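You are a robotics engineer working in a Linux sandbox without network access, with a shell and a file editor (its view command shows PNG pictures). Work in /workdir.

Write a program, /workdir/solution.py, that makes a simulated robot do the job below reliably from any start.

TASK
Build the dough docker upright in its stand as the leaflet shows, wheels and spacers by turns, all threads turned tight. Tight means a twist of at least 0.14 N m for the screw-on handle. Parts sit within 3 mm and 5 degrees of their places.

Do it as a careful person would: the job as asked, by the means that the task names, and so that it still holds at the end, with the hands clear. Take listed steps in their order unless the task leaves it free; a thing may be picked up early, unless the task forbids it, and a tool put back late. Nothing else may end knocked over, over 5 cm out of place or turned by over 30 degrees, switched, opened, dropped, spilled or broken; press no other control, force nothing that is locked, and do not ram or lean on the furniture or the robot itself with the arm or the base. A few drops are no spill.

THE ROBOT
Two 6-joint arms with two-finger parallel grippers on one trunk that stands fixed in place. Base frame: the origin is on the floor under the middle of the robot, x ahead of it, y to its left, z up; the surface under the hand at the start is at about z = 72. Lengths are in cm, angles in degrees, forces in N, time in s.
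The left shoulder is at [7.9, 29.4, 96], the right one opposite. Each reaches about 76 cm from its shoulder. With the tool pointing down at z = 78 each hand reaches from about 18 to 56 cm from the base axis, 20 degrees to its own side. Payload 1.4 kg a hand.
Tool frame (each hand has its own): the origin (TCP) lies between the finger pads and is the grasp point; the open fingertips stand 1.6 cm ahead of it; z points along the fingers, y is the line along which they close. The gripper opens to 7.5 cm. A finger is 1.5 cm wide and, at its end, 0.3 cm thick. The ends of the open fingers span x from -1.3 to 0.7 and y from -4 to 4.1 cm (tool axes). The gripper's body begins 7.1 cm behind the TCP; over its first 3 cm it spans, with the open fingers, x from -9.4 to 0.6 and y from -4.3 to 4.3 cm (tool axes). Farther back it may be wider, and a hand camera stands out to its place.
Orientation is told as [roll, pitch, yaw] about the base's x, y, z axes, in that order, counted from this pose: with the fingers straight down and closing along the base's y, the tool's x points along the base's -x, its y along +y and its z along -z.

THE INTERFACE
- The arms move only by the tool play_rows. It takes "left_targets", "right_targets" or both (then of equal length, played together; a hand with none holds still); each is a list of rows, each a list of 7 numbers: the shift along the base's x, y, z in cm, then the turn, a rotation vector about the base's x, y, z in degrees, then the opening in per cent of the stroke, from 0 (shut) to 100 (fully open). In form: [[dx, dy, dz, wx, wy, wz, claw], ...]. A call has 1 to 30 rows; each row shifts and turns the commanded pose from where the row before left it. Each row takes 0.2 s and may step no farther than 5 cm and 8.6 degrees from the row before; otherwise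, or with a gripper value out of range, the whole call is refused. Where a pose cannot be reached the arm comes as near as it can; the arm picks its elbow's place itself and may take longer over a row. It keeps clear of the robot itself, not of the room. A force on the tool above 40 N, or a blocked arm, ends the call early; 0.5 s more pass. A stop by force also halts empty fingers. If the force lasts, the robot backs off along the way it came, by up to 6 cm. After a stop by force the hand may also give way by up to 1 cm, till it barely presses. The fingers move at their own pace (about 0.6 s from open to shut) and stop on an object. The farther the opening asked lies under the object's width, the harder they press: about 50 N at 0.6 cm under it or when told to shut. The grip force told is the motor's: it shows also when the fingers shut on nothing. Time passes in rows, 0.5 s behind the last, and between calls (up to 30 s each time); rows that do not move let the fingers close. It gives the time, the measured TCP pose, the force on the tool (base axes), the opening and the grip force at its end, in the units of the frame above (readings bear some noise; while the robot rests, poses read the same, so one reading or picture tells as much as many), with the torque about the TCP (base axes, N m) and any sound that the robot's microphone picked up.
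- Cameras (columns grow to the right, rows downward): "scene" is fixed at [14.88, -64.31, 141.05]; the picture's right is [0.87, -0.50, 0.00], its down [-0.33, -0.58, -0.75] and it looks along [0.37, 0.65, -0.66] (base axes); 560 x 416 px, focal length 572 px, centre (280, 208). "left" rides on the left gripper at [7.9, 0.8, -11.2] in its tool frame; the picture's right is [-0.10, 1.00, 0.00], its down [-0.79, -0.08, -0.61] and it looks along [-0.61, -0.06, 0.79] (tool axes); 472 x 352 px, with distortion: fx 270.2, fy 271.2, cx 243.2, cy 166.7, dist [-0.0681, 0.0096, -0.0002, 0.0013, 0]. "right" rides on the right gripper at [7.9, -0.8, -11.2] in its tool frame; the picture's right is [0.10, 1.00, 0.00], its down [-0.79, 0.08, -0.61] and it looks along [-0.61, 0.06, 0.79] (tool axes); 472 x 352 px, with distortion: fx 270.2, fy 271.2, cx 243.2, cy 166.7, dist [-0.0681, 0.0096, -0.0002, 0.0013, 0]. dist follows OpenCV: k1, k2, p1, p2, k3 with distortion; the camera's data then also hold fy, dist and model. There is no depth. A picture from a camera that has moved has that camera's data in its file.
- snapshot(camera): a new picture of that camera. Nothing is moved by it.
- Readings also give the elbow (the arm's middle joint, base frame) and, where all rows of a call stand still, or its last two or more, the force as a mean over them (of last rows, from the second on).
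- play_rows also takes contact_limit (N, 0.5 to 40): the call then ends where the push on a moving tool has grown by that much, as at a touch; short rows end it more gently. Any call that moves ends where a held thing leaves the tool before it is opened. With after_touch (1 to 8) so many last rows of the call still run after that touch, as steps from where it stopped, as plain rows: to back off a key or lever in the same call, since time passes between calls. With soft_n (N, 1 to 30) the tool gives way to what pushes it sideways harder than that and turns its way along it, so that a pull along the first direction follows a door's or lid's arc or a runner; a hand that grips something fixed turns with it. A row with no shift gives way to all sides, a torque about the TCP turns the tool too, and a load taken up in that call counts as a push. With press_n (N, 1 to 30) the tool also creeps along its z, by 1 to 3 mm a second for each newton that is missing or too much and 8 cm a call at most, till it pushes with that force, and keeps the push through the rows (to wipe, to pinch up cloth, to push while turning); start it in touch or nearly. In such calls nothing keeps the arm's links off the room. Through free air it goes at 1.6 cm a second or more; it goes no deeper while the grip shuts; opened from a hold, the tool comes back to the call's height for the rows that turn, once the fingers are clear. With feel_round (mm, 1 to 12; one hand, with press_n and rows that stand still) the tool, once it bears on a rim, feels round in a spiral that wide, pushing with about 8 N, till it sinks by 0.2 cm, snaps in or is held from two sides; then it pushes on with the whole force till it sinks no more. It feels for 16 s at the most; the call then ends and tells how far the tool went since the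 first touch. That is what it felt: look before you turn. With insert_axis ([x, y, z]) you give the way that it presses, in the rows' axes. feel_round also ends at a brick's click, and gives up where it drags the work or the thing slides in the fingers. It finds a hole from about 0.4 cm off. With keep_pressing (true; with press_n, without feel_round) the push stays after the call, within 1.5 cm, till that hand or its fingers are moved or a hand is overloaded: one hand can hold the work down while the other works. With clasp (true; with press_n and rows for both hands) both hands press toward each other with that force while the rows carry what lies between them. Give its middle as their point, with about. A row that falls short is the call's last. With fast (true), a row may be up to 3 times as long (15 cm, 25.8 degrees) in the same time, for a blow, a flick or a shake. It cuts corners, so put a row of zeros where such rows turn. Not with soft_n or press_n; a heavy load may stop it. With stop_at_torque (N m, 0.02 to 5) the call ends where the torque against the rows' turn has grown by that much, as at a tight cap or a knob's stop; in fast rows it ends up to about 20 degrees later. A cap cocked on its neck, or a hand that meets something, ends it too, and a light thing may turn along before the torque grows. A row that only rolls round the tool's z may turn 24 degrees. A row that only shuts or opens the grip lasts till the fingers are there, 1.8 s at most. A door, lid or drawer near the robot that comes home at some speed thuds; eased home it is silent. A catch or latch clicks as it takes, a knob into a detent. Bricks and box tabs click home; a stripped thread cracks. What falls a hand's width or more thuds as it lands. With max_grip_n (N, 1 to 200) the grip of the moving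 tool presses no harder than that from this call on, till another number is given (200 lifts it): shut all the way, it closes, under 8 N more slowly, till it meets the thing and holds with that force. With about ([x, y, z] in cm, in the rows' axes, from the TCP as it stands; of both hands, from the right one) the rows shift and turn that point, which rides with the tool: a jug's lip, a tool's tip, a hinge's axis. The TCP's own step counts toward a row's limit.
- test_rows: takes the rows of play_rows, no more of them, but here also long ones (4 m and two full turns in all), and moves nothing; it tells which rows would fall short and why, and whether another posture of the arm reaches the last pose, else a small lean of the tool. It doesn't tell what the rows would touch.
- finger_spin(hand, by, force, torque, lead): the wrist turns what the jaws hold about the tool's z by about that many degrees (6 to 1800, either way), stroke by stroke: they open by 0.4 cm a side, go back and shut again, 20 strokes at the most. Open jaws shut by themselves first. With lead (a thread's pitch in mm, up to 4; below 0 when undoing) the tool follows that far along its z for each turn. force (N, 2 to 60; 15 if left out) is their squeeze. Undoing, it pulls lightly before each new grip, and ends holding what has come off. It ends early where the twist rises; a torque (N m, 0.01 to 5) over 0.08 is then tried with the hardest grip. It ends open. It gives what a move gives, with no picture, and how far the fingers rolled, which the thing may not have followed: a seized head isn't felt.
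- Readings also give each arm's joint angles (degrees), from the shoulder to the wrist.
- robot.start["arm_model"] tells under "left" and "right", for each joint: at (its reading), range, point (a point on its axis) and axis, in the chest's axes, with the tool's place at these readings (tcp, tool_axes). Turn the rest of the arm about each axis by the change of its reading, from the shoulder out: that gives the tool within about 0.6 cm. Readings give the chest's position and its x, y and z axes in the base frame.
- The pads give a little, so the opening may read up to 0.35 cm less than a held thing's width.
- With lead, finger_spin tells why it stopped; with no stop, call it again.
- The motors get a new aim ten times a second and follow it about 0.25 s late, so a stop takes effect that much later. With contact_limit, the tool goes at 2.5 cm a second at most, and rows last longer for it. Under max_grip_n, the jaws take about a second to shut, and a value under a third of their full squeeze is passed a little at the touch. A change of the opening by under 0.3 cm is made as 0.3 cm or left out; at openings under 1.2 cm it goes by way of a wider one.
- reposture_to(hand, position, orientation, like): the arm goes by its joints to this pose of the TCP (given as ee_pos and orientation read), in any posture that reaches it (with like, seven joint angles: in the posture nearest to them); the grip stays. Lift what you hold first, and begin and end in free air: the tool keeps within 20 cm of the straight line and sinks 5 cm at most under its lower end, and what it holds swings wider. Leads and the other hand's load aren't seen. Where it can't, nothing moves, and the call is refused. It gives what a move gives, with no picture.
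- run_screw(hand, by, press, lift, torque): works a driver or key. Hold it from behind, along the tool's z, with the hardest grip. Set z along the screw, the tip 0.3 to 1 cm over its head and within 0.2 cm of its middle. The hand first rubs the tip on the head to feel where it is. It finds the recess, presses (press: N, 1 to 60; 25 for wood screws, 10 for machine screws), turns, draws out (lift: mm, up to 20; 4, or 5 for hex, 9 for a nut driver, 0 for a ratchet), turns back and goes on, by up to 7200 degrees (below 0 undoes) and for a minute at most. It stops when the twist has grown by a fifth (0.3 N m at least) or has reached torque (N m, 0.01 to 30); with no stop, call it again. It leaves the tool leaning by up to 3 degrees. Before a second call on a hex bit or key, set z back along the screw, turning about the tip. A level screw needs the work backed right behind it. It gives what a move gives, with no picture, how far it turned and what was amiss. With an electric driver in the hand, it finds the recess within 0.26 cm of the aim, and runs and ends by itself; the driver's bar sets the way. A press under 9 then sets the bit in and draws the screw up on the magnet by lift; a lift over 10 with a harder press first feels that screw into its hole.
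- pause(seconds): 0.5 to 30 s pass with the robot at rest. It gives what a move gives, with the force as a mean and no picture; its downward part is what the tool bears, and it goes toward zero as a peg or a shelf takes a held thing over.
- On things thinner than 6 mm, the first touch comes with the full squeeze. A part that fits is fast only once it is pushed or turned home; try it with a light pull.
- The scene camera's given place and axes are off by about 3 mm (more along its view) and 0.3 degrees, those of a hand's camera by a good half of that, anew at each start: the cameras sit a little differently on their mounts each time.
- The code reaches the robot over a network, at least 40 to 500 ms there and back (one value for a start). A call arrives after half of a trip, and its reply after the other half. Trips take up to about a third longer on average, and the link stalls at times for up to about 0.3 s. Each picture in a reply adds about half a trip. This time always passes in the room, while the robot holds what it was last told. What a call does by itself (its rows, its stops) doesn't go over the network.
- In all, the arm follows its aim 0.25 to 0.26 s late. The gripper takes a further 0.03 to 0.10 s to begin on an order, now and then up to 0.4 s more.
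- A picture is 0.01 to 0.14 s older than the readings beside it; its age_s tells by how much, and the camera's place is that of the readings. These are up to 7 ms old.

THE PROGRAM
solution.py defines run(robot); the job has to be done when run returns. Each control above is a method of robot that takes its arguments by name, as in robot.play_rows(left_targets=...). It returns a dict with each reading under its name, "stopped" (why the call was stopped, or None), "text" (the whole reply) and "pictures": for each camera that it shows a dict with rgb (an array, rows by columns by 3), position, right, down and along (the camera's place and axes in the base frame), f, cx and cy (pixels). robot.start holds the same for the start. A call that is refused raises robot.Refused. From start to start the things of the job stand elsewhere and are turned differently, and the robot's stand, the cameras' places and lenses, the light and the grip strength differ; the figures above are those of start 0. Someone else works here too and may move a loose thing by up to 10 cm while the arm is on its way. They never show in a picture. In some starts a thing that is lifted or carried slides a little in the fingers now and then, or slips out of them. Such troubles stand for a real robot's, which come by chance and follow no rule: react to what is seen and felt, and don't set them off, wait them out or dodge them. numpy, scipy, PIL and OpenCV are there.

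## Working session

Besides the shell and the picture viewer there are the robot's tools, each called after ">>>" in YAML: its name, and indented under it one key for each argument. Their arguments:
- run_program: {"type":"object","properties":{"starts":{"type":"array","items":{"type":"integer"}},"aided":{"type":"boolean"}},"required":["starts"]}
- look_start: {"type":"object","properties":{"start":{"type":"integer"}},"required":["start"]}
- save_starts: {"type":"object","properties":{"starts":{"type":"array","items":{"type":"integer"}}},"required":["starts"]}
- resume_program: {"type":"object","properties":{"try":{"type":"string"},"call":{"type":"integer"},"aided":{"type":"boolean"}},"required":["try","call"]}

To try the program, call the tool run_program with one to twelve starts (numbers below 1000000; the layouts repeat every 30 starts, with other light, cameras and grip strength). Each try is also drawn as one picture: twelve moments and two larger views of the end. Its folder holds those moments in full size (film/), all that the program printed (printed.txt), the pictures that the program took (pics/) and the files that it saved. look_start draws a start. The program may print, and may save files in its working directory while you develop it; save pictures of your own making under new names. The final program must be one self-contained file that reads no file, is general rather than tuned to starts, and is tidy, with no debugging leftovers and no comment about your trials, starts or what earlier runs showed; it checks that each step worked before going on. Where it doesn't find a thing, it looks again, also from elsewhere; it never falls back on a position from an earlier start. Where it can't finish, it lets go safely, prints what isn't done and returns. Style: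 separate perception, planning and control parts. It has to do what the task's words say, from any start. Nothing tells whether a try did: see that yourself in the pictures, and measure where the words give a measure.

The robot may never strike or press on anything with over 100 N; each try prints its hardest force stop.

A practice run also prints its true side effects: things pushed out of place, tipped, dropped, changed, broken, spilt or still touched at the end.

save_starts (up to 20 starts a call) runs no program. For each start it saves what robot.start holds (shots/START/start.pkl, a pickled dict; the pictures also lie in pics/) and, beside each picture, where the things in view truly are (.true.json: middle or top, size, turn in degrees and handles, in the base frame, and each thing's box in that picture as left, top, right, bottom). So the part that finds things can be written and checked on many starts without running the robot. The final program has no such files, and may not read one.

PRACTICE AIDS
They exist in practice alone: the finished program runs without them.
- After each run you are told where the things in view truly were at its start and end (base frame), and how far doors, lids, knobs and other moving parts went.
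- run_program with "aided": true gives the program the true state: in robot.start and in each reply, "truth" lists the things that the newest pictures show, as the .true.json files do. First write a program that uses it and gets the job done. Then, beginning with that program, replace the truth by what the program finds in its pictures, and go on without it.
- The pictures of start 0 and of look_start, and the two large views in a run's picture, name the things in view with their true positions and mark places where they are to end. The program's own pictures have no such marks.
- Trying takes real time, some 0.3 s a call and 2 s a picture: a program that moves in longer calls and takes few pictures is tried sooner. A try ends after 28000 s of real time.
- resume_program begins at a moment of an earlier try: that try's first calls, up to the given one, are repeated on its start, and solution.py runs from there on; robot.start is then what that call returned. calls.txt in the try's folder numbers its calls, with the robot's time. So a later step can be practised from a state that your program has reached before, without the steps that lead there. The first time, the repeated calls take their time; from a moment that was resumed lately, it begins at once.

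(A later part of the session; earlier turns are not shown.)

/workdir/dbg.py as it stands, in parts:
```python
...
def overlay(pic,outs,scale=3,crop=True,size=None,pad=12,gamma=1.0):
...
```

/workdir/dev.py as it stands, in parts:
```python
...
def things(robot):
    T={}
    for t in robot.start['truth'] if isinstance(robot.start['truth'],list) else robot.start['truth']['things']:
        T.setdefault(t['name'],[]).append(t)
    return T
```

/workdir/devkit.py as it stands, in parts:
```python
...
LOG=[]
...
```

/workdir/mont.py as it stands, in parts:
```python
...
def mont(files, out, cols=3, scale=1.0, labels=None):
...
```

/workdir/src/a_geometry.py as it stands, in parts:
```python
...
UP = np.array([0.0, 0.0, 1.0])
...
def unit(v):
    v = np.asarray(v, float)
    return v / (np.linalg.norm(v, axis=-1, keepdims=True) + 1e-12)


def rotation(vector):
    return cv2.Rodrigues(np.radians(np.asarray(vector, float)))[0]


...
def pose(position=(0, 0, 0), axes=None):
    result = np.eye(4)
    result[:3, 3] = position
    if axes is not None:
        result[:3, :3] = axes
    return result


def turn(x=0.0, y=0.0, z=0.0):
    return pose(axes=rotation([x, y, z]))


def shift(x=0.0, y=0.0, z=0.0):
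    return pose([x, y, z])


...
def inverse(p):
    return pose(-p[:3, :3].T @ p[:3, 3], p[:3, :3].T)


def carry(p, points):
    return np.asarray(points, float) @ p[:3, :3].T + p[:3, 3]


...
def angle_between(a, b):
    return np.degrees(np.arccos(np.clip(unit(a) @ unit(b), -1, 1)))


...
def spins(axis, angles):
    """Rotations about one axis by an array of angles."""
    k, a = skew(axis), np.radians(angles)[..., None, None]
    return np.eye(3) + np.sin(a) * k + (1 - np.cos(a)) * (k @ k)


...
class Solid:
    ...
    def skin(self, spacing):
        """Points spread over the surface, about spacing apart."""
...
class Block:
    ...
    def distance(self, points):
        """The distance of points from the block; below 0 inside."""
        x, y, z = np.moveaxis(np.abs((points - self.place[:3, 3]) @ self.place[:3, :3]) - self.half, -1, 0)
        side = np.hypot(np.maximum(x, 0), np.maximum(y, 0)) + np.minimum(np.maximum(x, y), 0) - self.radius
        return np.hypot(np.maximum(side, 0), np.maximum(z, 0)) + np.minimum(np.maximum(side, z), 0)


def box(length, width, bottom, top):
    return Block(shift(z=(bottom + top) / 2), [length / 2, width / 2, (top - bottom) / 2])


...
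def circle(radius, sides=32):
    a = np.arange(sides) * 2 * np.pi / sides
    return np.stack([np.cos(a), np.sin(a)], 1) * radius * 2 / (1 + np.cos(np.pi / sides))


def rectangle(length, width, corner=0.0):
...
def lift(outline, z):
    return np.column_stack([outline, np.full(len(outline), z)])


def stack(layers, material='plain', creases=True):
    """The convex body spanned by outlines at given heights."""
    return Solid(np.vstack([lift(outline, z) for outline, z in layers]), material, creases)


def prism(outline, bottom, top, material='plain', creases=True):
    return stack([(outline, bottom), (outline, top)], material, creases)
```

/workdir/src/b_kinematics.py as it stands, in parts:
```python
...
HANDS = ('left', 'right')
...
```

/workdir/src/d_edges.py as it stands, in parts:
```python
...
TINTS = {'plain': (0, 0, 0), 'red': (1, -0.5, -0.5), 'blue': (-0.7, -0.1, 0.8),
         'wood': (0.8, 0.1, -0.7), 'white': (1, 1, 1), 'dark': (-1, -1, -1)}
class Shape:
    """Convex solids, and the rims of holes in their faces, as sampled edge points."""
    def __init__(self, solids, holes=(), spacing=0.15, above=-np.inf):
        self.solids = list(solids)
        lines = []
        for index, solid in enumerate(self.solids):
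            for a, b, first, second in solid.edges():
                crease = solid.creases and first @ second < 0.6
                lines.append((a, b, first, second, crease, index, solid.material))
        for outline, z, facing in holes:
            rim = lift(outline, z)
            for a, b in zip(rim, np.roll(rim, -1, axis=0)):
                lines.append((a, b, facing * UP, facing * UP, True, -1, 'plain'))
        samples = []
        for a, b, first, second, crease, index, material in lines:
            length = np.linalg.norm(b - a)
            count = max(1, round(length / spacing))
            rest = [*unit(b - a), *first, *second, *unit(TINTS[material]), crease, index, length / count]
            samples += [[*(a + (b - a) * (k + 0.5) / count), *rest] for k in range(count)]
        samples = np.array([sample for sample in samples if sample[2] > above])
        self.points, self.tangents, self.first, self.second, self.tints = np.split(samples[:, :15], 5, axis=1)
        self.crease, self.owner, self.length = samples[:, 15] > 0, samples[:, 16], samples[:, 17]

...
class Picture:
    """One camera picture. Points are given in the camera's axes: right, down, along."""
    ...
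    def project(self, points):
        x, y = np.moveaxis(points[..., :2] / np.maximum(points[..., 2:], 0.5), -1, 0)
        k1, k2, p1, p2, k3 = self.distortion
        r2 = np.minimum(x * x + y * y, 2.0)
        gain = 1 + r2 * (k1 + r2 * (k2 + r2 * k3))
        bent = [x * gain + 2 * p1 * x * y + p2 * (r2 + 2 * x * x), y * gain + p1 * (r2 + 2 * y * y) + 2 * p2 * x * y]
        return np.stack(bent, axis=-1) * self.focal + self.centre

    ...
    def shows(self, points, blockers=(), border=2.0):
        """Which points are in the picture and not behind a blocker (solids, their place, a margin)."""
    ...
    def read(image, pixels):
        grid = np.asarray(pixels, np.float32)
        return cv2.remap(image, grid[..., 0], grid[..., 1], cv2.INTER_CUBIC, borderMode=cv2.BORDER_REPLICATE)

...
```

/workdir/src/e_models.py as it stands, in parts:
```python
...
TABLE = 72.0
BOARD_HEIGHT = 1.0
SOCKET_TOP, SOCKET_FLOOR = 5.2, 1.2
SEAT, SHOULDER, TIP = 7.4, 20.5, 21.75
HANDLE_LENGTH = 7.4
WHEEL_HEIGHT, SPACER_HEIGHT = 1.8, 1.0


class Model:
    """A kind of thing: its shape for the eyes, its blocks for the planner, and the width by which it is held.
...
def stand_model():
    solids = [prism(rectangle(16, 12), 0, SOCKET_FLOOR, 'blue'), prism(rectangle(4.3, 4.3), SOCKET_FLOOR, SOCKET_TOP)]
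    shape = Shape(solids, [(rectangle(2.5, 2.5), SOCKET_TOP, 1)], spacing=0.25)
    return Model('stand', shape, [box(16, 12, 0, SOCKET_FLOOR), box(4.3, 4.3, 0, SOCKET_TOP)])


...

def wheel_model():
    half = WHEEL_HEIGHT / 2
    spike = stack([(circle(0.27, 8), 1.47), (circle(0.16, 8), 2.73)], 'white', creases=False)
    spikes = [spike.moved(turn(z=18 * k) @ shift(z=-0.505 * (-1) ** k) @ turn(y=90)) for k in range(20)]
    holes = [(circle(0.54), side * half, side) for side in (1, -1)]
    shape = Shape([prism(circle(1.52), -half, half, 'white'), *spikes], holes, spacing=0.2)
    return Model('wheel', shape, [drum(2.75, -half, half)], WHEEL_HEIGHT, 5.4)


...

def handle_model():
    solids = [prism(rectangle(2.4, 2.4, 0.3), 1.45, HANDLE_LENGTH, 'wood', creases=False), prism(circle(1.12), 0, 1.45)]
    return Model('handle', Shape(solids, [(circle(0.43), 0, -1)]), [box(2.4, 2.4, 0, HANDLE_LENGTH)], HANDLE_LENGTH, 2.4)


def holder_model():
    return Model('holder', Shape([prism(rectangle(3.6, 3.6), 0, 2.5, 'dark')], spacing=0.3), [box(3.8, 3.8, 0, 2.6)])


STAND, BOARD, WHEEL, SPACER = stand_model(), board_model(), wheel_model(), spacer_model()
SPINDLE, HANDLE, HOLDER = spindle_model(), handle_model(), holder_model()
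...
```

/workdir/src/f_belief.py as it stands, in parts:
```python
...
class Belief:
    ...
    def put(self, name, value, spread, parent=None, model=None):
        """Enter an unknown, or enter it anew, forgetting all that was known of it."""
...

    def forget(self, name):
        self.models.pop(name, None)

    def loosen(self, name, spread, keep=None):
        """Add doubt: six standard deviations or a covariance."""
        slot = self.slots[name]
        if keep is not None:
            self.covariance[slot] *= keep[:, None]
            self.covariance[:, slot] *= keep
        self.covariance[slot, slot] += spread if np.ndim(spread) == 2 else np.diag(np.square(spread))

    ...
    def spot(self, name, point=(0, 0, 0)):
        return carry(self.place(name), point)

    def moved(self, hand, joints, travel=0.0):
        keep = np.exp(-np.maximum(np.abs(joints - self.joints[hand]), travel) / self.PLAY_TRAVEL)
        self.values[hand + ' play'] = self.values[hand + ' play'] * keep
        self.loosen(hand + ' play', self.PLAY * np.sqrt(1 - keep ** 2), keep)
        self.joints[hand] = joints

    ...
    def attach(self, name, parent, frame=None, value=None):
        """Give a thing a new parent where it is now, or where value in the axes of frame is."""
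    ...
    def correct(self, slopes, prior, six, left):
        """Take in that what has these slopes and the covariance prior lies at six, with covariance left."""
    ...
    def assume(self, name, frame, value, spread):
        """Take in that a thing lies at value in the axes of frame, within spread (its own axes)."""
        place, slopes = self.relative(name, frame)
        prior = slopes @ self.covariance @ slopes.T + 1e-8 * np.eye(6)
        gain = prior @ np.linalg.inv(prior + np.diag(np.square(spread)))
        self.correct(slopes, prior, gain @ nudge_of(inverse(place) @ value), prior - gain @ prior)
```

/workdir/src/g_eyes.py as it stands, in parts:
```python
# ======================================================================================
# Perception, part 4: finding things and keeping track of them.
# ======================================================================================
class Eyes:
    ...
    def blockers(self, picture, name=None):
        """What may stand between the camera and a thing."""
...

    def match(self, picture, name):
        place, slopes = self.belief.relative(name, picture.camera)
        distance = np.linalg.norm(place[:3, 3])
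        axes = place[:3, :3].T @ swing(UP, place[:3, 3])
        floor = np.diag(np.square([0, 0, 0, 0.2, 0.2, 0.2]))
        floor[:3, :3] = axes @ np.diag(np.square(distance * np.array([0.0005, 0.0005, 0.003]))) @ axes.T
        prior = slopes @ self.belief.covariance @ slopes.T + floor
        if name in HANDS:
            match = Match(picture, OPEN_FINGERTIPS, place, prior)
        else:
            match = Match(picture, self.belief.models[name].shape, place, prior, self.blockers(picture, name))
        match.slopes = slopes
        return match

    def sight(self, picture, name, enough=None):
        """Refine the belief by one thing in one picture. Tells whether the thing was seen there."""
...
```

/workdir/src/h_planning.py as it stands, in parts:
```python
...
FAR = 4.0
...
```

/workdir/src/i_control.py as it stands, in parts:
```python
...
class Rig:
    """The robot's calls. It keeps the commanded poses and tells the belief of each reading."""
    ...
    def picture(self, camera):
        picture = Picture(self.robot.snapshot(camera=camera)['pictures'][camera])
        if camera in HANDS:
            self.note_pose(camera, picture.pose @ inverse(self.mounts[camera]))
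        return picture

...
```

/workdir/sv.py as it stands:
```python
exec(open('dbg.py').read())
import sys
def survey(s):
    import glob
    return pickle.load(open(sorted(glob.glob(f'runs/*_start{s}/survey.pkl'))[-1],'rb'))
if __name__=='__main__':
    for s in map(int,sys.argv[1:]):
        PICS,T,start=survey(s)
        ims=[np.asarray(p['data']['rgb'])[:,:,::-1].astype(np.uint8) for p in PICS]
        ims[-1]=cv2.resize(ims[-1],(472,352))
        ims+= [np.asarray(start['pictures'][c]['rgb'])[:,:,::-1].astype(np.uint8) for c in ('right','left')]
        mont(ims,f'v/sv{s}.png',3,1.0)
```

View /workdir/v/a.png

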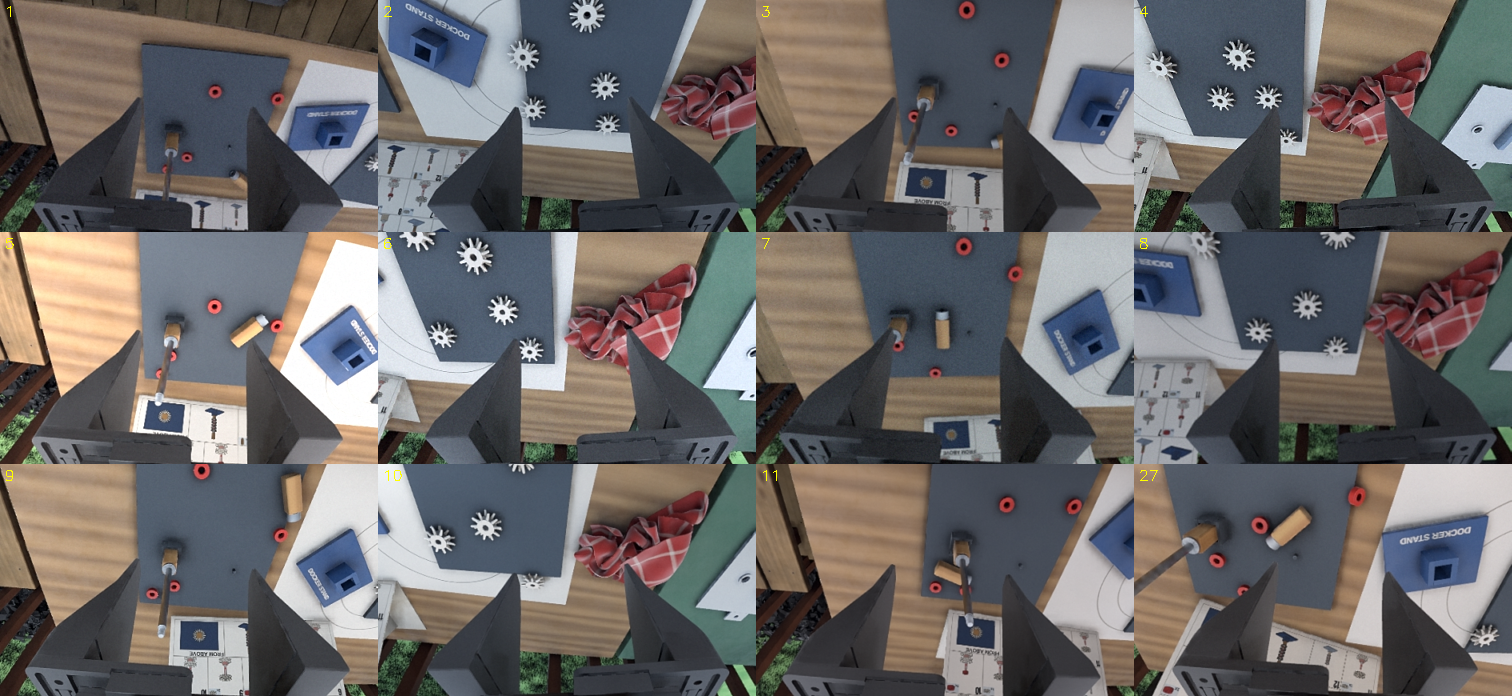

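```bash
cd /workdir && python3 - <<'E'
def sub(f,a,b,n=1):
    s=open(f).read(); assert a in s,(f,a); open(f,'w').write(s.replace(a,b,n))
s=open('src/e_models.py').read()
i=s.index('def handle_model'); j=s.index('def holder_model')
s=s[:i]+'''def handle_model():
    """The handle as it lies, with x toward its mouth."""
    solids = [prism(rectangle(2.4, 2.4, 0.3), 1.45, HANDLE_LENGTH, 'wood', creases=False), prism(circle(1.12), 0, 1.45)]
    shape = Shape([solid.moved(MOUTH) for solid in solids], [(circle(0.43), MOUTH @ turn(x=180))])
    return Model('handle', shape, [box(HANDLE_LENGTH, 2.4, -1.2, 1.2)], 2.4, 2.4)


'''+s[j:]
s=s.replace("HANDLE_LENGTH = 7.4\n","HANDLE_LENGTH = 7.4\nMOUTH = shift(x=HANDLE_LENGTH / 2) @ turn(y=-90)\n")
s=s.replace("[(rectangle(2.5, 2.5), SOCKET_TOP, 1)]","[(rectangle(2.5, 2.5), shift(z=SOCKET_TOP))]")
s=s.replace("    holes = [(circle(0.54), side * half, side) for side in (1, -1)]\n","")
s=s.replace("*spikes], holes,","*spikes], bore(half),")
s=s.replace("[(circle(0.54), side * half, side) for side in (1, -1)]","bore(half)")
s=s.replace("def wheel_model","def bore(half):\n    return [(circle(0.54), turn(x=flip) @ shift(z=half)) for flip in (0, 180)]\n\n\ndef wheel_model")
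open('src/e_models.py','w').write(s)
sub('src/d_edges.py','''        for outline, z, facing in holes:
            rim = lift(outline, z)
''','''        for outline, face in holes:
            rim = carry(face, lift(outline, 0))
''')
sub('src/d_edges.py',"facing * UP, facing * UP","face[:3, 2], face[:3, 2]")
E
cat > src/g_finder.py <<'E'


# ======================================================================================
# Perception, part 5: finding things whose places are not known.
# ======================================================================================

class Patch:
    """How a kind of thing looks from above: a patch of one tint, at some height, that stands out from its surround."""

    AREA = (12.0, 72.0), (-64.0, 62.0)

    def __init__(self, tint, height, outline, band, cell, period=0, turns=1, hole=None, least=0.15):
        self.tint, self.height, self.cell, self.least = np.float32(unit(TINTS[tint])), height, cell, least
        self.reach = np.linalg.norm(outline, axis=1).max()
        self.angles = np.arange(turns) * period / turns
        self.kernels = []
        half = int((self.reach + band) / cell) + 1

        def filled(points):
            corners = np.int32(np.round((points[:, ::-1] / cell + half) * 16))
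            return cv2.fillConvexPoly(np.zeros((2 * half + 1,) * 2, np.float32), corners, 1, shift=4)

        for angle in self.angles:
            inside = filled(outline @ spins(UP, angle)[:2, :2].T)
            outside = np.float32(ndimage.distance_transform_edt(1 - inside) * cell <= band) - inside
            if hole is not None:
                inside, outside = inside - filled(hole), outside / outside.sum() + filled(hole) / filled(hole).sum()
            self.kernels.append((inside / inside.sum(), outside / outside.sum()))

    def candidates(self, picture, camera, clear, most):
        """The points and headings at which a picture looks most like this patch, best first."""
        x, y = np.meshgrid(*(np.arange(low, high, self.cell) for low, high in self.AREA), indexing='ij')
        points = np.stack([x, y, np.full(x.shape, self.height)], axis=-1)
        local = carry(inverse(camera), points)
        u, v = np.float32(np.moveaxis(picture.project(local), -1, 0))
        known = cv2.remap(clear, u, v, cv2.INTER_NEAREST) * np.float32(local[..., 2] > 0.55 * np.linalg.norm(local, axis=-1))
        values = cv2.remap(np.log(picture.rgb + 15) @ self.tint, u, v, cv2.INTER_LINEAR) * known
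        scores = []
        for kernels in self.kernels:
            shares = [cv2.filter2D(known, -1, kernel, borderType=cv2.BORDER_CONSTANT) for kernel in kernels]
            inside, outside = (cv2.filter2D(values, -1, kernel, borderType=cv2.BORDER_CONSTANT) / (share + 1e-4)
                               for kernel, share in zip(kernels, shares))
            scores.append((inside - outside) * np.clip(5 * np.minimum(*shares) - 1.5, 0, 1))
        best, turns = np.max(scores, axis=0), np.argmax(scores, axis=0)
        peaks = np.argwhere(best >= np.maximum(ndimage.maximum_filter(best, int(1.5 * self.reach / self.cell)), self.least))
        peaks = sorted(map(tuple, peaks), key=lambda at: -best[at])[:most]
        return [(points[at], self.angles[turns[at]]) for at in peaks]


class Finder:
    """Looks through pictures for the things of the job, and enters those whose edges fit into the belief."""

    COUNT = {STAND: 1, BOARD: 2, SPINDLE: 1, WHEEL: 5, SPACER: 4, HANDLE: 1}
    PATCHES = {STAND: Patch('blue', TABLE + 1.2, rectangle(16, 12), 1.5, 0.4, 180, 30),
               BOARD: Patch('dark', TABLE + 1, rectangle(32, 27), 2.0, 0.6, 180, 45, least=0.3),
               SPINDLE: Patch('wood', TABLE + 6, circle(1.3), 1.2, 0.25),
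               WHEEL: Patch('white', TABLE + 2.5, circle(1.6), 1.2, 0.15, hole=circle(0.4)),
               SPACER: Patch('red', TABLE + 1.6, circle(1.2), 0.8, 0.2),
               HANDLE: Patch('wood', TABLE + 2.6, rectangle(5.9, 2.5), 1.0, 0.25, 180, 18)}
    TURNS = {STAND: ([0], 4), BOARD: ([0], 3), SPINDLE: ([0, 30, 60], 8), WHEEL: ([0, 18], 6), SPACER: ([0], 0.1),
             HANDLE: ([0, 180], 6)}
    SURE = 0.58

    def __init__(self, eyes):
        self.eyes, self.belief = eyes, eyes.belief

    def known(self, model):
        return [name for name, kind in self.belief.models.items() if kind is model]

    def missing(self, model):
        return self.COUNT[model] - len(self.known(model))

    def board_edge(self, point):
        """How far a point lies outside the nearest board (below 0: on it), and the direction away from it."""
        found = [(FAR, UP)]
        for board in map(self.belief.place, self.known(BOARD)):
            local = carry(inverse(board), point)[:2]
            beyond = np.abs(local) - BOARD.blocks[0].half[:2]
            found.append((beyond.max(), board[:3, beyond.argmax()] * np.sign(local[beyond.argmax()])))
        return min(found, key=lambda entry: entry[0])

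    def ways_to_lie(self, model, point):
        """The height, the slope and the doubt about both with which a thing may rest near a point."""
        flat = [0.04, 0.3]
        if model in (STAND, BOARD, SPINDLE):
            return [(TABLE + BOARD_HEIGHT * (model is SPINDLE), np.eye(3), flat)]
        beyond, outward = self.board_edge(point)
        reach, middle, ways = np.linalg.norm(model.skin[:, :2], axis=1).max(), TABLE + model.height / 2, []
        if beyond < 0.8 or self.missing(BOARD):
            ways.append((middle + BOARD_HEIGHT, np.eye(3), flat))
        if beyond > model.width / 2 - 0.8:
            ways.append((middle, np.eye(3), flat))
        if -0.8 < beyond < reach + 0.8:
            ways += [(middle + 0.7, rotation(np.cross(UP, outward) * slope), [0.3, 8]) for slope in (12, 25, 42)]
        return ways

    def suppose(self, picture, name, model, place, doubt):
        """Enter a thing as lying where the picture shows it, at a known height and slope."""
        belief, (height, slope), spin = self.belief, doubt, self.TURNS[model][1]
        side = 0.4 + 0.06 * self.PATCHES[model].reach + 0.4 * (model is SPINDLE)
        belief.put(name, inverse(belief.place(picture.camera)) @ place, [side, side, 0.01, 10, 10, spin], picture.camera, model)
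        along = place[:3, :3].T @ unit(place[:3, 3] - belief.spot(picture.camera))
        belief.loosen(name, np.pad(np.outer(along, along) * 9, (0, 3)))
        belief.attach(name, None)
        belief.assume(name, None, place, [99, 99, height, slope, slope, 99])
        if model is SPINDLE:
            belief.put('holder', np.eye(4), [0.01] * 6, name, HOLDER)

    def examine(self, picture, model, point, angle):
        """Try the ways in which a thing may lie at a candidate point, and keep the best if it fits."""
        belief, eye = self.belief, self.belief.spot(picture.camera)
        names = [model.kind] if self.COUNT[model] == 1 else [f'{model.kind} {k}' for k in range(self.COUNT[model])]
        name = next(name for name in names if name not in belief.models)
        before, trials = belief.saved(), []
        for (height, slope, doubt), spin in itertools.product(self.ways_to_lie(model, point), self.TURNS[model][0]):
            shown = height + {WHEEL: 0.9, SPACER: 0.1, HANDLE: 0.4}.get(model, point[2] - height)
            middle = eye + (point - eye) * (shown - eye[2]) / (point[2] - eye[2])
            place = pose([*middle[:2], height], slope) @ turn(z=angle + spin) @ shift(x=0.7 * (model is HANDLE))
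            self.suppose(picture, name, model, place, doubt)
            match = self.eyes.match(picture, name)
            if match.outline.share > 0.3 and match.outline.length > 50:
                belief.correct(match.slopes, match.prior, match.nudge, match.covariance)
                trials.append((match.support - 0.004 * match.surprise - 0.005 * doubt[1], belief.saved(), match))
            belief.restore(before)
        score, after, match = max(trials, key=lambda trial: trial[0], default=(0, None, None))
        self.note(picture, name, point, score, match)
        if score >= self.SURE:
            belief.restore(after)

    def note(self, *a):
        pass

    def search(self, picture, models=COUNT):
        """Enter those of the missing things that this picture shows."""
        clear = self.eyes.clear_pixels(picture)
        for model in models:
            if self.missing(model):
                most = len(self.known(model)) + self.missing(model) + 2
                for point, angle in self.PATCHES[model].candidates(picture, self.belief.place(picture.camera), clear, most):
                    if self.missing(model) and not self.is_taken(model, point):
                        self.examine(picture, model, point, angle)

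    def is_taken(self, model, point):
        """Whether a thing that is known already lies at this point."""
        rivals = [name for name, kind in self.belief.models.items() if (kind is BOARD) == (model is BOARD)]
        return any(block.moved(self.belief.place(name)).distance(point) < 0.3
                   for name in rivals for block in self.belief.models[name].blocks)
E
python3 - <<'E'
def sub(f,a,b,n=1):
    s=open(f).read(); assert a in s,(f,a); open(f,'w').write(s.replace(a,b,n))
sub('/workdir/src/f_belief.py','''    def forget(self''','''    def saved(self):
        return [part.copy() for part in (self.values, self.slots, self.parents, self.models, self.covariance)]

    def restore(self, saved):
        self.values, self.slots, self.parents, self.models, self.covariance = (part.copy() for part in saved)

    def forget(self''')
sub('/workdir/src/g_eyes.py','''    def match(self''','''    def clear_pixels(self, picture):
        """1 where no gripper is in the way, else 0."""
        clear = np.ones(picture.rgb.shape[:2], np.float32)
        for solids, place, _ in self.blockers(picture)[:2]:
            for corners in (carry(place, solid.corners) for solid in solids):
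                if corners[:, 2].min() > 1:
                    cv2.fillConvexPoly(clear, cv2.convexHull(np.int32(picture.project(corners))), 0)
        return cv2.erode(clear, np.ones((5, 5)))

    def match(self''')
sub('/workdir/src/g_eyes.py',"Perception, part 4: finding things and keeping track of them.","Perception, part 4: keeping track of things.")
E
cat > ft.py <<'E'
exec(open('sv.py').read().split("if __name__")[0])
class Robot: pass
def note(self,picture,name,point,score,match):
    LOG.append((name,point,score,match))
Finder.note=note
NAMES={'stand':'docker stand','spindle':'docker spindle','wheel':'spiked wheel','spacer':'red spacer','handle':'screw-on handle','board':'board'}
def truths(T):
    o={}
    for t in T:
        for x in (t if isinstance(t,list) else t['things']): o[(x['name'],tuple(np.round(x['centre'],0)))]=x
    return list(o.values())
for s in map(int,sys.argv[1:]):
    PICS,T,start=survey(s); T=truths(T); r=Robot(); r.start=start; rig=Rig(r); B=rig.belief; eyes=Eyes(rig); F=Finder(eyes); t0=time.time(); LOG=[]; pics=[]
    def load(p):
        for h in HANDS: B.moved(h,p['joints'][h]); rig.openings[h]=p['openings'][h]
        pic=Picture(p['data']); pic.camera=p['camera']+' camera'; return pic
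    for i in(1,0,2,4,5,3):
        p=PICS[i]; pic=load(p); eyes.sight(pic,p['camera']); bad=[]
        for n in list(B.models):
            if n!='holder':
                m=eyes.match(pic,n)
                if not eyes.sight(pic,n) and m.outline.share>.3: bad.append('%s %.2f/%.0f'%(n,m.support,m.surprise))
        F.search(pic)
        if bad: print('   unseen',i,bad)
    res=[]
    for n,m in B.models.items():
        if m is HOLDER: continue
        c=B.spot(n); x=min((x for x in T if x['name'].endswith(NAMES[m.kind])),key=lambda x:np.linalg.norm(x['centre'][:2]-c[:2]))
        e=x['centre']-c; e[2]*=m in(WHEEL,SPACER,HANDLE); tl=angle_between(UP,B.place(n)[:3,2]); tt=min(x['tilt'],abs(180-x['tilt'])) if m is not HANDLE else abs(90-x['tilt'])
        res.append(np.linalg.norm(e))
        if res[-1]>1.2 or abs(tl-tt)>4: print('   off',n,e,'tilt %.0f/%.0f'%(tl,tt))
    print(s,'missing',{m.kind:F.missing(m) for m in F.COUNT if F.missing(m)},'err %.2f'%max(res),'acc',' '.join('%s%.0f'%(l[0][:2],l[2]*100) for l in LOG if l[2]>=F.SURE),'| rej',' '.join('%s%.0f'%(l[0][:2],l[2]*100) for l in LOG if .42<l[2]<F.SURE),len(LOG),'%.0fs'%(time.time()-t0))
E
(python3 ft.py 0 1 2 3 4 5 > a.txt 2>&1 & python3 ft.py 6 7 8 9 10 11 > b.txt 2>&1; wait; cat a.txt b.txt)
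```

```text
   unseen 0 ['spacer 2 0.25/3']
   unseen 2 ['spacer 2 0.12/0', 'handle 0.45/0']
   unseen 4 ['spacer 0 0.05/0', 'handle 0.10/0']
   unseen 5 ['board 1 0.45/1']
   unseen 3 ['spacer 1 0.03/0', 'spacer 2 0.23/0', 'handle 0.08/1', 'spacer 3 0.11/1', 'board 1 0.37/6']
   off board 0 [-4.76  0.58  0.  ] tilt 1/0
   off spacer 0 [-0.45  1.12 -0.05] tilt 0/0
   off spacer 1 [-1.12  0.91 -0.04] tilt 10/0
   off spacer 2 [-0.39  3.65 -0.  ] tilt 0/0
   off handle [-1.53  3.85  0.01] tilt 0/0
   off spacer 3 [-0.83  3.69 -0.  ] tilt 0/0
   off stand [1.88 1.99 0.  ] tilt 0/0
   off board 1 [-2.57 -0.35  0.  ] tilt 0/0
   off wheel 0 [0.31 2.08 0.02] tilt 0/0
   off wheel 1 [ 0.89  1.26 -0.04] tilt 0/0
   off wheel 2 [ 0.35  1.32 -0.01] tilt 0/0
   off wheel 3 [-0.14  1.87 -0.  ] tilt 0/0
   off wheel 4 [-0.37  2.27 -0.  ] tilt 0/0
0 missing {'spindle': 1} err 4.80 acc bo62 sp86 sp91 sp76 ha62 sp87 st89 bo77 wh79 wh75 wh75 wh81 wh81 | rej st57 sp53 sp52 71 29s
   unseen 0 ['spacer 2 0.50/0']
   unseen 3 ['spacer 1 0.00/0']
   off board 0 [39.71 10.87  0.  ] tilt 1/0
   off spacer 1 [-0.65 -0.41  0.98] tilt 0/0
   off spacer 2 [-0.71 -0.32  1.  ] tilt 0/0
   off board 1 [ 0.72 -1.21  0.  ] tilt 0/0
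   off wheel 0 [ 0.68 -1.22 -0.03] tilt 0/0
   off wheel 2 [ 0.42 -1.15 -0.01] tilt 0/0
   off wheel 3 [ 0.53 -1.28  0.01] tilt 0/0
   off wheel 4 [ 0.54 -1.46  0.02] tilt 0/0
   off handle [ 24.   -18.32   0.36] tilt 7/0
1 missing {} err 41.17 acc st82 bo63 sp87 sp91 sp93 sp88 sp60 bo94 wh81 wh76 wh80 wh82 wh76 ha65 | rej bo48 bo47 ha44 ha55 ha49 ha42 ha45 54 29s
   unseen 4 ['board 0 0.27/8']
   unseen 3 ['board 0 0.79/108']
   off spindle [1.18 0.9  0.  ] tilt 1/0
   off spacer 0 [ 1.15  0.49 -0.02] tilt 0/0
   off spacer 1 [1.18 0.7  0.  ] tilt 0/0
   off spacer 2 [1.12 1.   0.01] tilt 0/0
   off handle [0.95 0.81 0.02] tilt 0/0
   off spacer 3 [ 1.14  1.09 -0.  ] tilt 0/0
   off board 0 [-1.53 -1.13  0.  ] tilt 0/0
2 missing {} err 1.90 acc st93 sp74 wh67 sp87 sp84 sp84 ha87 sp84 bo63 wh77 wh80 bo89 wh81 wh77 | rej  49 22s
   unseen 0 ['spindle 0.76/32']
   unseen 2 ['spindle 0.77/43']
   unseen 3 ['handle 0.20/0']
   off spindle [1.08 2.32 0.  ] tilt 0/0
   off spacer 0 [ 0.9   1.17 -0.  ] tilt 0/0
   off spacer 1 [ 0.9   1.88 -0.01] tilt 0/0
   off spacer 2 [ 1.26  2.   -0.01] tilt 0/0
   off spacer 3 [1.2  1.04 0.01] tilt 0/0
   off handle [-14.28  14.29   1.  ] tilt 0/0
   off wheel 1 [-0.78  0.98  0.  ] tilt 0/0
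   off wheel 3 [-0.92  1.16  0.  ] tilt 0/0
3 missing {} err 20.23 acc st81 bo76 sp74 wh77 sp90 sp87 sp84 sp96 ha62 wh80 wh76 wh81 bo90 wh72 | rej sp53 ha49 ha43 ha43 wh46 51 23s
   unseen 0 ['board 1 0.38/6']
   unseen 2 ['board 1 0.34/15']
   unseen 4 ['board 1 0.26/1']
   off stand [-1.34 -0.19  0.  ] tilt 1/0
   off board 1 [-6.88 -3.96  0.  ] tilt 0/0
   off handle [-1.88 -0.07 -0.01] tilt 0/0
   off spacer 0 [-1.71  0.26 -0.03] tilt 0/0
   off spacer 1 [-1.98  0.56 -0.09] tilt 15/0
   off spacer 2 [-3.48  0.69  1.  ] tilt 0/0
   off spacer 3 [-2.52  0.14 -0.  ] tilt 0/0
4 missing {'spindle': 1} err 7.93 acc st83 bo89 bo71 wh78 wh80 ha87 sp87 sp90 sp80 sp92 wh84 wh80 wh73 | rej sp43 sp43 sp56 51 18s
   unseen 0 ['spacer 2 0.44/1']
   unseen 4 ['spacer 3 0.00/0', 'board 1 0.53/69']
   unseen 3 ['board 1 0.86/36']
   off handle [0.48 0.62 0.  ] tilt 5/0
   off board 1 [-2.36 -1.01  0.  ] tilt 2/0
5 missing {} err 2.57 acc st92 bo75 wh74 wh64 sp80 sp89 sp89 sp80 ha77 sp76 bo65 wh72 wh77 wh74 | rej bo57 bo54 42 14s
   unseen 4 ['board 1 0.27/2']
   off stand [ 1.25 -0.42  0.  ] tilt 1/0
   off board 0 [ 2.38 -0.58  0.  ] tilt 0/0
   off wheel 0 [ 1.89 -0.37 -0.02] tilt 0/0
   off wheel 1 [ 2.1  -0.51 -0.02] tilt 0/0
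   off wheel 2 [ 1.71 -0.88  0.01] tilt 0/0
   off board 1 [-1.75 -2.8   0.  ] tilt 0/0
   off wheel 3 [ 2.08 -0.77 -0.  ] tilt 0/0
   off wheel 4 [ 2.28 -0.97  0.01] tilt 0/0
6 missing {} err 3.30 acc st85 bo90 wh80 wh81 wh82 sp94 ha80 sp84 sp98 sp85 bo60 sp93 wh76 wh81 | rej sp43 ha46 43 15s
   unseen 4 ['board 0 0.44/6']
   unseen 5 ['board 0 0.26/8']
   off board 0 [ 2.54 -3.58  0.  ] tilt 1/0
   off board 1 [-3.13 -2.32  0.  ] tilt 1/0
7 missing {} err 4.38 acc st85 bo69 bo82 sp69 wh77 wh68 sp86 sp86 sp92 ha79 sp96 wh77 wh79 wh77 | rej  33 15s
   unseen 4 ['board 0 0.82/103']
   off board 0 [-0.55 -1.39  0.  ] tilt 1/0
   off spacer 0 [-0.37  1.16 -0.01] tilt 0/0
8 missing {'spindle': 1} err 1.50 acc st85 bo77 bo85 wh65 wh72 sp94 sp89 sp93 ha86 sp86 wh81 wh80 wh69 | rej sp47 sp44 wh58 56 21s
   unseen 2 ['spacer 1 0.46/1']
   unseen 4 ['spacer 3 0.31/0']
   unseen 5 ['stand 0.83/52', 'board 1 0.37/42']
   unseen 3 ['board 1 0.29/1']
   off board 0 [-4.47 -0.99  0.  ] tilt 0/0
   off board 1 [ 3.53 -3.06  0.  ] tilt 0/0
   off spacer 0 [-2.03  0.5  -0.03] tilt 0/0
   off spacer 1 [-1.83  0.39 -0.01] tilt 0/0
   off spacer 3 [-1.17  0.58  0.99] tilt 0/0
   off spindle [-1.9   0.49  0.  ] tilt 1/0
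   off wheel 4 [-0.9  -1.5   0.99] tilt 0/0
9 missing {} err 4.67 acc st89 bo63 bo64 wh74 wh77 sp89 sp89 sp81 ha86 sp87 sp67 wh77 wh74 wh63 | rej sp51 46 19s
   unseen 0 ['board 1 0.52/73']
   unseen 2 ['board 1 0.40/47']
   unseen 4 ['board 1 0.38/15', 'spacer 2 0.34/1']
   off board 1 [-9.49 -0.82  0.  ] tilt 1/0
   off spacer 0 [-1.46  0.56  0.02] tilt 0/0
   off handle [-1.22  0.2  -0.01] tilt 0/0
   off spacer 2 [-1.03  0.82  1.  ] tilt 0/0
   off spacer 3 [-1.48  0.78  0.  ] tilt 0/0
   off spindle [-1.34  1.24  0.  ] tilt 0/0
10 missing {'wheel': 1} err 9.52 acc st88 bo91 bo63 wh82 wh77 sp92 ha80 sp88 sp90 sp58 sp61 wh77 wh80 | rej sp51 sp43 ha42 sp43 60 20s
   unseen 0 ['spacer 2 0.37/1']
   unseen 4 ['board 0 0.05/4']
   unseen 5 ['board 0 0.37/4']
   off board 0 [2.81 1.86 0.  ] tilt 0/0
11 missing {} err 3.37 acc st93 bo63 wh71 wh78 sp89 sp81 sp77 ha67 sp86 sp76 wh80 wh81 wh78 bo95 | rej sp48 sp42 ha45 bo49 bo50 57 24s
```

```bash
cd /workdir && python3 - <<'E'
def sub(f,a,b,n=1):
    s=open(f).read(); assert a in s,(f,a); open(f,'w').write(s.replace(a,b,n))
f='src/g_finder.py'
sub(f,"    SURE = 0.58\n","    SURE = {STAND: 0.7, BOARD: 0.78, SPINDLE: 0.62, WHEEL: 0.6, SPACER: 0.7, HANDLE: 0.7}\n")
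sub(f,"score >= self.SURE:","score >= self.SURE[model]:")
sub(f,"match.outline.share > 0.3 and","match.outline.share > (0.3 if model is SPINDLE else 0.5) and")
sub(f,"np.clip(5 * np.minimum(*shares) - 1.5, 0, 1))","np.sqrt(np.clip(np.minimum(*shares) - 0.3, 0, 1) / 0.7))")
sub(f,"int(1.5 * self.reach / self.cell)","int(min(1.5 * self.reach, 6) / self.cell)")
sub(f,"side = 0.4 + 0.06 * self.PATCHES[model].reach + 0.4 * (model is SPINDLE)","side = 0.4 + 0.08 * self.PATCHES[model].reach + 0.6 * (model is SPINDLE)")
sub(f,"        if beyond < 0.8 or self.missing(BOARD):\n","        if self.missing(BOARD) and beyond > reach:\n            return [(middle + BOARD_HEIGHT / 2, np.eye(3), [0.5, 8])]\n        if beyond < 0.8:\n")
sub('ft.py',"for i in(1,0,2,4,5,3):","for k,i in enumerate((1,0,2,4,5,3)*2):")
sub('ft.py',"F.search(pic)","F.search(pic,[STAND,BOARD,SPINDLE] if k<6 else F.COUNT)")
sub('ft.py',"if l[2]>=F.SURE)","if l[3] and l[2]>=F.SURE[KIND[l[0].split()[0]]])")
sub('ft.py',".42<l[2]<F.SURE)",".5<l[2]<F.SURE[KIND[l[0].split()[0]]])")
sub('ft.py',"class Robot","KIND={m.kind:m for m in Finder.COUNT}\nclass Robot")
sub('ft.py',"if res[-1]>1.2 or","if res[-1]>2 or abs(e[2])>.3 or")
sub('ft.py',"if bad: print","if bad and k>5: print")
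sub('ft.py',"l[0][:2]","l[0][:3]",9)
E
(python3 ft.py 0 1 2 3 4 5 > a.txt 2>&1 & python3 ft.py 6 7 8 9 10 11 > b.txt 2>&1; wait; cat a.txt b.txt)
```

```text
   unseen 0 ['spacer 2 0.35/3']
   off spacer 0 [ 0.98  0.66 -0.21] tilt 5/0
   off spacer 2 [0.57 0.98 0.55] tilt 1/0
   off handle [ 0.84  0.96 -0.08] tilt 6/0
0 missing {'board': 1, 'spindle': 1} err 1.38 acc sta92 boa90 spa90 spa90 spa76 han75 spa88 whe80 whe75 whe75 whe81 whe81 | rej sta58 boa63 boa63 boa55 sta50 boa74 boa55 boa76 spa51 spa51 boa53 boa74 boa69 116 30s
   unseen 3 ['spacer 1 0.00/0']
   off spacer 1 [-0.29  0.04  0.33] tilt 2/0
   off spacer 2 [-0.53  0.09  0.53] tilt 1/0
1 missing {'board': 1, 'handle': 1} err 0.93 acc sta82 spi67 boa96 spa84 spa88 spa89 spa85 whe81 whe77 whe80 whe82 whe76 | rej boa62 boa60 boa61 boa59 boa59 boa52 han52 han53 han69 han64 76 22s
   unseen 1 ['stand 0.43/7']
   unseen 0 ['stand 0.50/35']
   unseen 4 ['spacer 0 0.28/2']
   unseen 5 ['wheel 0 0.12/5']
   unseen 3 ['wheel 0 0.07/0']
   off board 0 [3.11 0.7  0.  ] tilt 0/0
   off wheel 0 [0.88 5.38 0.01] tilt 0/0
   off spacer 0 [2.72 1.5  0.  ] tilt 0/0
   off spacer 1 [5.75 1.13 0.01] tilt 0/0
   off spacer 2 [2.73 0.78 0.  ] tilt 0/0
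   off handle [2.49 1.28 0.  ] tilt 0/0
   off spacer 3 [3.09 1.44 0.  ] tilt 0/0
2 missing {'spindle': 1} err 5.86 acc boa82 sta79 boa81 whe61 spa71 spa71 whe77 whe80 spa94 han84 whe80 whe81 spa87 | rej spi59 spa69 spa64 han66 spa68 spa70 spa54 spi57 spa67 han54 113 27s
   unseen 5 ['wheel 0 0.83/32']
   off spindle [1.05 2.08 0.  ] tilt 0/0
   off spacer 0 [ 0.85  1.53 -0.22] tilt 12/0
   off spacer 1 [0.72 2.17 0.15] tilt 3/0
   off spacer 2 [1.   2.33 0.26] tilt 3/0
   off spacer 3 [ 1.2   1.46 -0.36] tilt 1/0
   off handle [-0.08  2.82  0.6 ] tilt 2/0
3 missing {'board': 1} err 2.88 acc sta81 spi68 boa87 whe77 spa93 spa86 spa81 spa91 whe84 whe77 whe82 whe74 han79 | rej boa73 boa76 boa74 whe60 whe52 han69 boa54 81 22s
   off handle [-2.01 -0.78 -0.01] tilt 4/0
   off spacer 0 [-2.02 -0.35 -0.04] tilt 13/0
   off spacer 1 [-2.29 -0.02 -0.03] tilt 14/0
   off spacer 2 [-3.51 -0.44  0.72] tilt 2/0
   off spacer 3 [-3.22 -0.69  0.52] tilt 2/0
4 missing {'board': 1, 'spindle': 1} err 3.61 acc sta83 boa89 whe78 whe80 han87 spa88 spa88 spa76 spa88 whe83 whe79 whe73 | rej boa55 boa52 spa54 97 25s
   unseen 4 ['spacer 3 0.00/0']
   off spacer 0 [ 0.8   0.54 -0.04] tilt 14/0
   off spacer 2 [0.54 0.76 0.37] tilt 2/0
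   off spacer 3 [0.59 0.3  0.27] tilt 9/0
   off handle [0.83 0.42 0.05] tilt 5/0
5 missing {'board': 1} err 1.07 acc sta92 spi72 boa89 whe74 whe65 spa87 spa86 spa86 spa85 han79 whe74 whe77 whe73 | rej boa57 boa57 boa53 boa57 boa64 boa56 boa51 boa57 boa61 55 15s
   off board 0 [ 2.62 -0.54  0.  ] tilt 0/0
   off wheel 0 [ 2.09 -0.34 -0.02] tilt 0/0
   off wheel 1 [ 2.3  -0.49 -0.04] tilt 0/0
   off wheel 2 [ 1.94 -0.85  0.03] tilt 0/0
   off spacer 0 [ 0.19 -0.27  0.5 ] tilt 2/0
   off spacer 1 [ 0.84  0.1  -0.08] tilt 8/0
   off spacer 3 [-0.13 -0.15  0.46] tilt 3/0
   off wheel 3 [ 2.29 -0.73 -0.  ] tilt 0/0
   off wheel 4 [ 2.53 -0.92  0.01] tilt 0/0
6 missing {'board': 1} err 2.69 acc sta85 boa91 spi84 whe80 whe81 whe82 spa90 han77 spa91 spa94 spa90 whe76 whe81 | rej boa60 boa60 57 16s
   off board 0 [-2.73 -1.42  0.  ] tilt 1/0
7 missing {} err 3.08 acc sta85 spi70 boa81 boa91 whe78 whe70 spa86 spa85 spa93 han79 spa96 whe83 whe80 whe77 | rej boa70 boa73 boa53 boa62 boa55 41 16s
   off spacer 3 [ 0.08  0.39 -0.31] tilt 6/0
8 missing {'board': 1, 'spindle': 1} err 0.99 acc sta86 boa86 whe65 whe72 spa91 spa88 spa88 han84 spa93 whe81 whe79 whe69 | rej boa59 boa78 boa56 boa65 boa56 boa60 93 25s
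   unseen 1 ['board 0 0.86/30']
   off spacer 2 [-0.43 -0.44  0.1 ] tilt 7/0
9 missing {'board': 1} err 1.62 acc sta89 spi72 boa78 whe74 whe77 spa90 spa88 spa89 han87 spa93 whe77 whe74 whe68 | rej boa73 boa61 boa67 boa71 boa77 boa57 boa68 67 20s
   off spacer 1 [-0.65  0.35 -0.03] tilt 9/0
   off spacer 3 [-1.19  0.72  0.47] tilt 2/0
10 missing {'board': 1, 'wheel': 1} err 1.47 acc sta88 spi64 boa88 whe83 whe77 spa89 han80 spa92 spa92 spa88 whe77 whe80 | rej boa65 spa51 boa62 whe55 82 25s
   off spacer 0 [-0.16 -0.25  0.02] tilt 4/0
   off spacer 1 [-0.47 -0.03 -0.07] tilt 7/0
   off spacer 2 [-0.87 -0.43  0.34] tilt 1/0
   off handle [-0.75 -0.3   0.01] tilt 6/0
   off spacer 3 [-1.12 -0.35  0.46] tilt 3/0
11 missing {'board': 1} err 1.59 acc sta93 spi76 boa98 whe71 whe78 spa89 spa91 spa75 han75 spa83 whe80 whe81 whe79 | rej boa58 boa71 boa58 boa51 boa56 boa69 boa63 boa53 72 19s
```

```bash
cd /workdir && cat > ft2.py <<'E'
exec(open('ft.py').read().split("for s in map")[0])
ims=[];lab=[]
for s,i,model in((0,0,BOARD),(1,0,BOARD),(5,1,BOARD),(0,1,SPINDLE),(4,1,SPINDLE),(8,0,SPINDLE)):
    PICS,T,start=survey(s); r=Robot(); r.start=start; rig=Rig(r); B=rig.belief; eyes=Eyes(rig); F=Finder(eyes); LOG=[]
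    def load(p):
        for h in HANDS: B.moved(h,p['joints'][h]); rig.openings[h]=p['openings'][h]
        pic=Picture(p['data']); pic.camera=p['camera']+' camera'; return pic
    for k in(1,0,2):
        pic=load(PICS[k]); eyes.sight(pic,'right'); F.search(pic,[STAND]) if F.missing(STAND) else eyes.sight(pic,'stand')
    LOG.clear(); pic=load(PICS[i]); F.search(pic,[model])
    im=overlay(pic,[l[3].outline for l in LOG[:1 if model is BOARD else 3] if l[3]],2,crop=False)
    for l in LOG:
        u=pic.project(carry(inverse(B.place(pic.camera)),l[1])); cv2.circle(im,tuple(np.int32(u*2)),5,(0,0,255),-1)
    ims.append(im[:560]); lab.append(' '.join('%.2f'%l[2] for l in LOG))
mont(ims,'v/a.png',3,.55,lab)
E
python3 ft2.py
```

```text
(no output)
```

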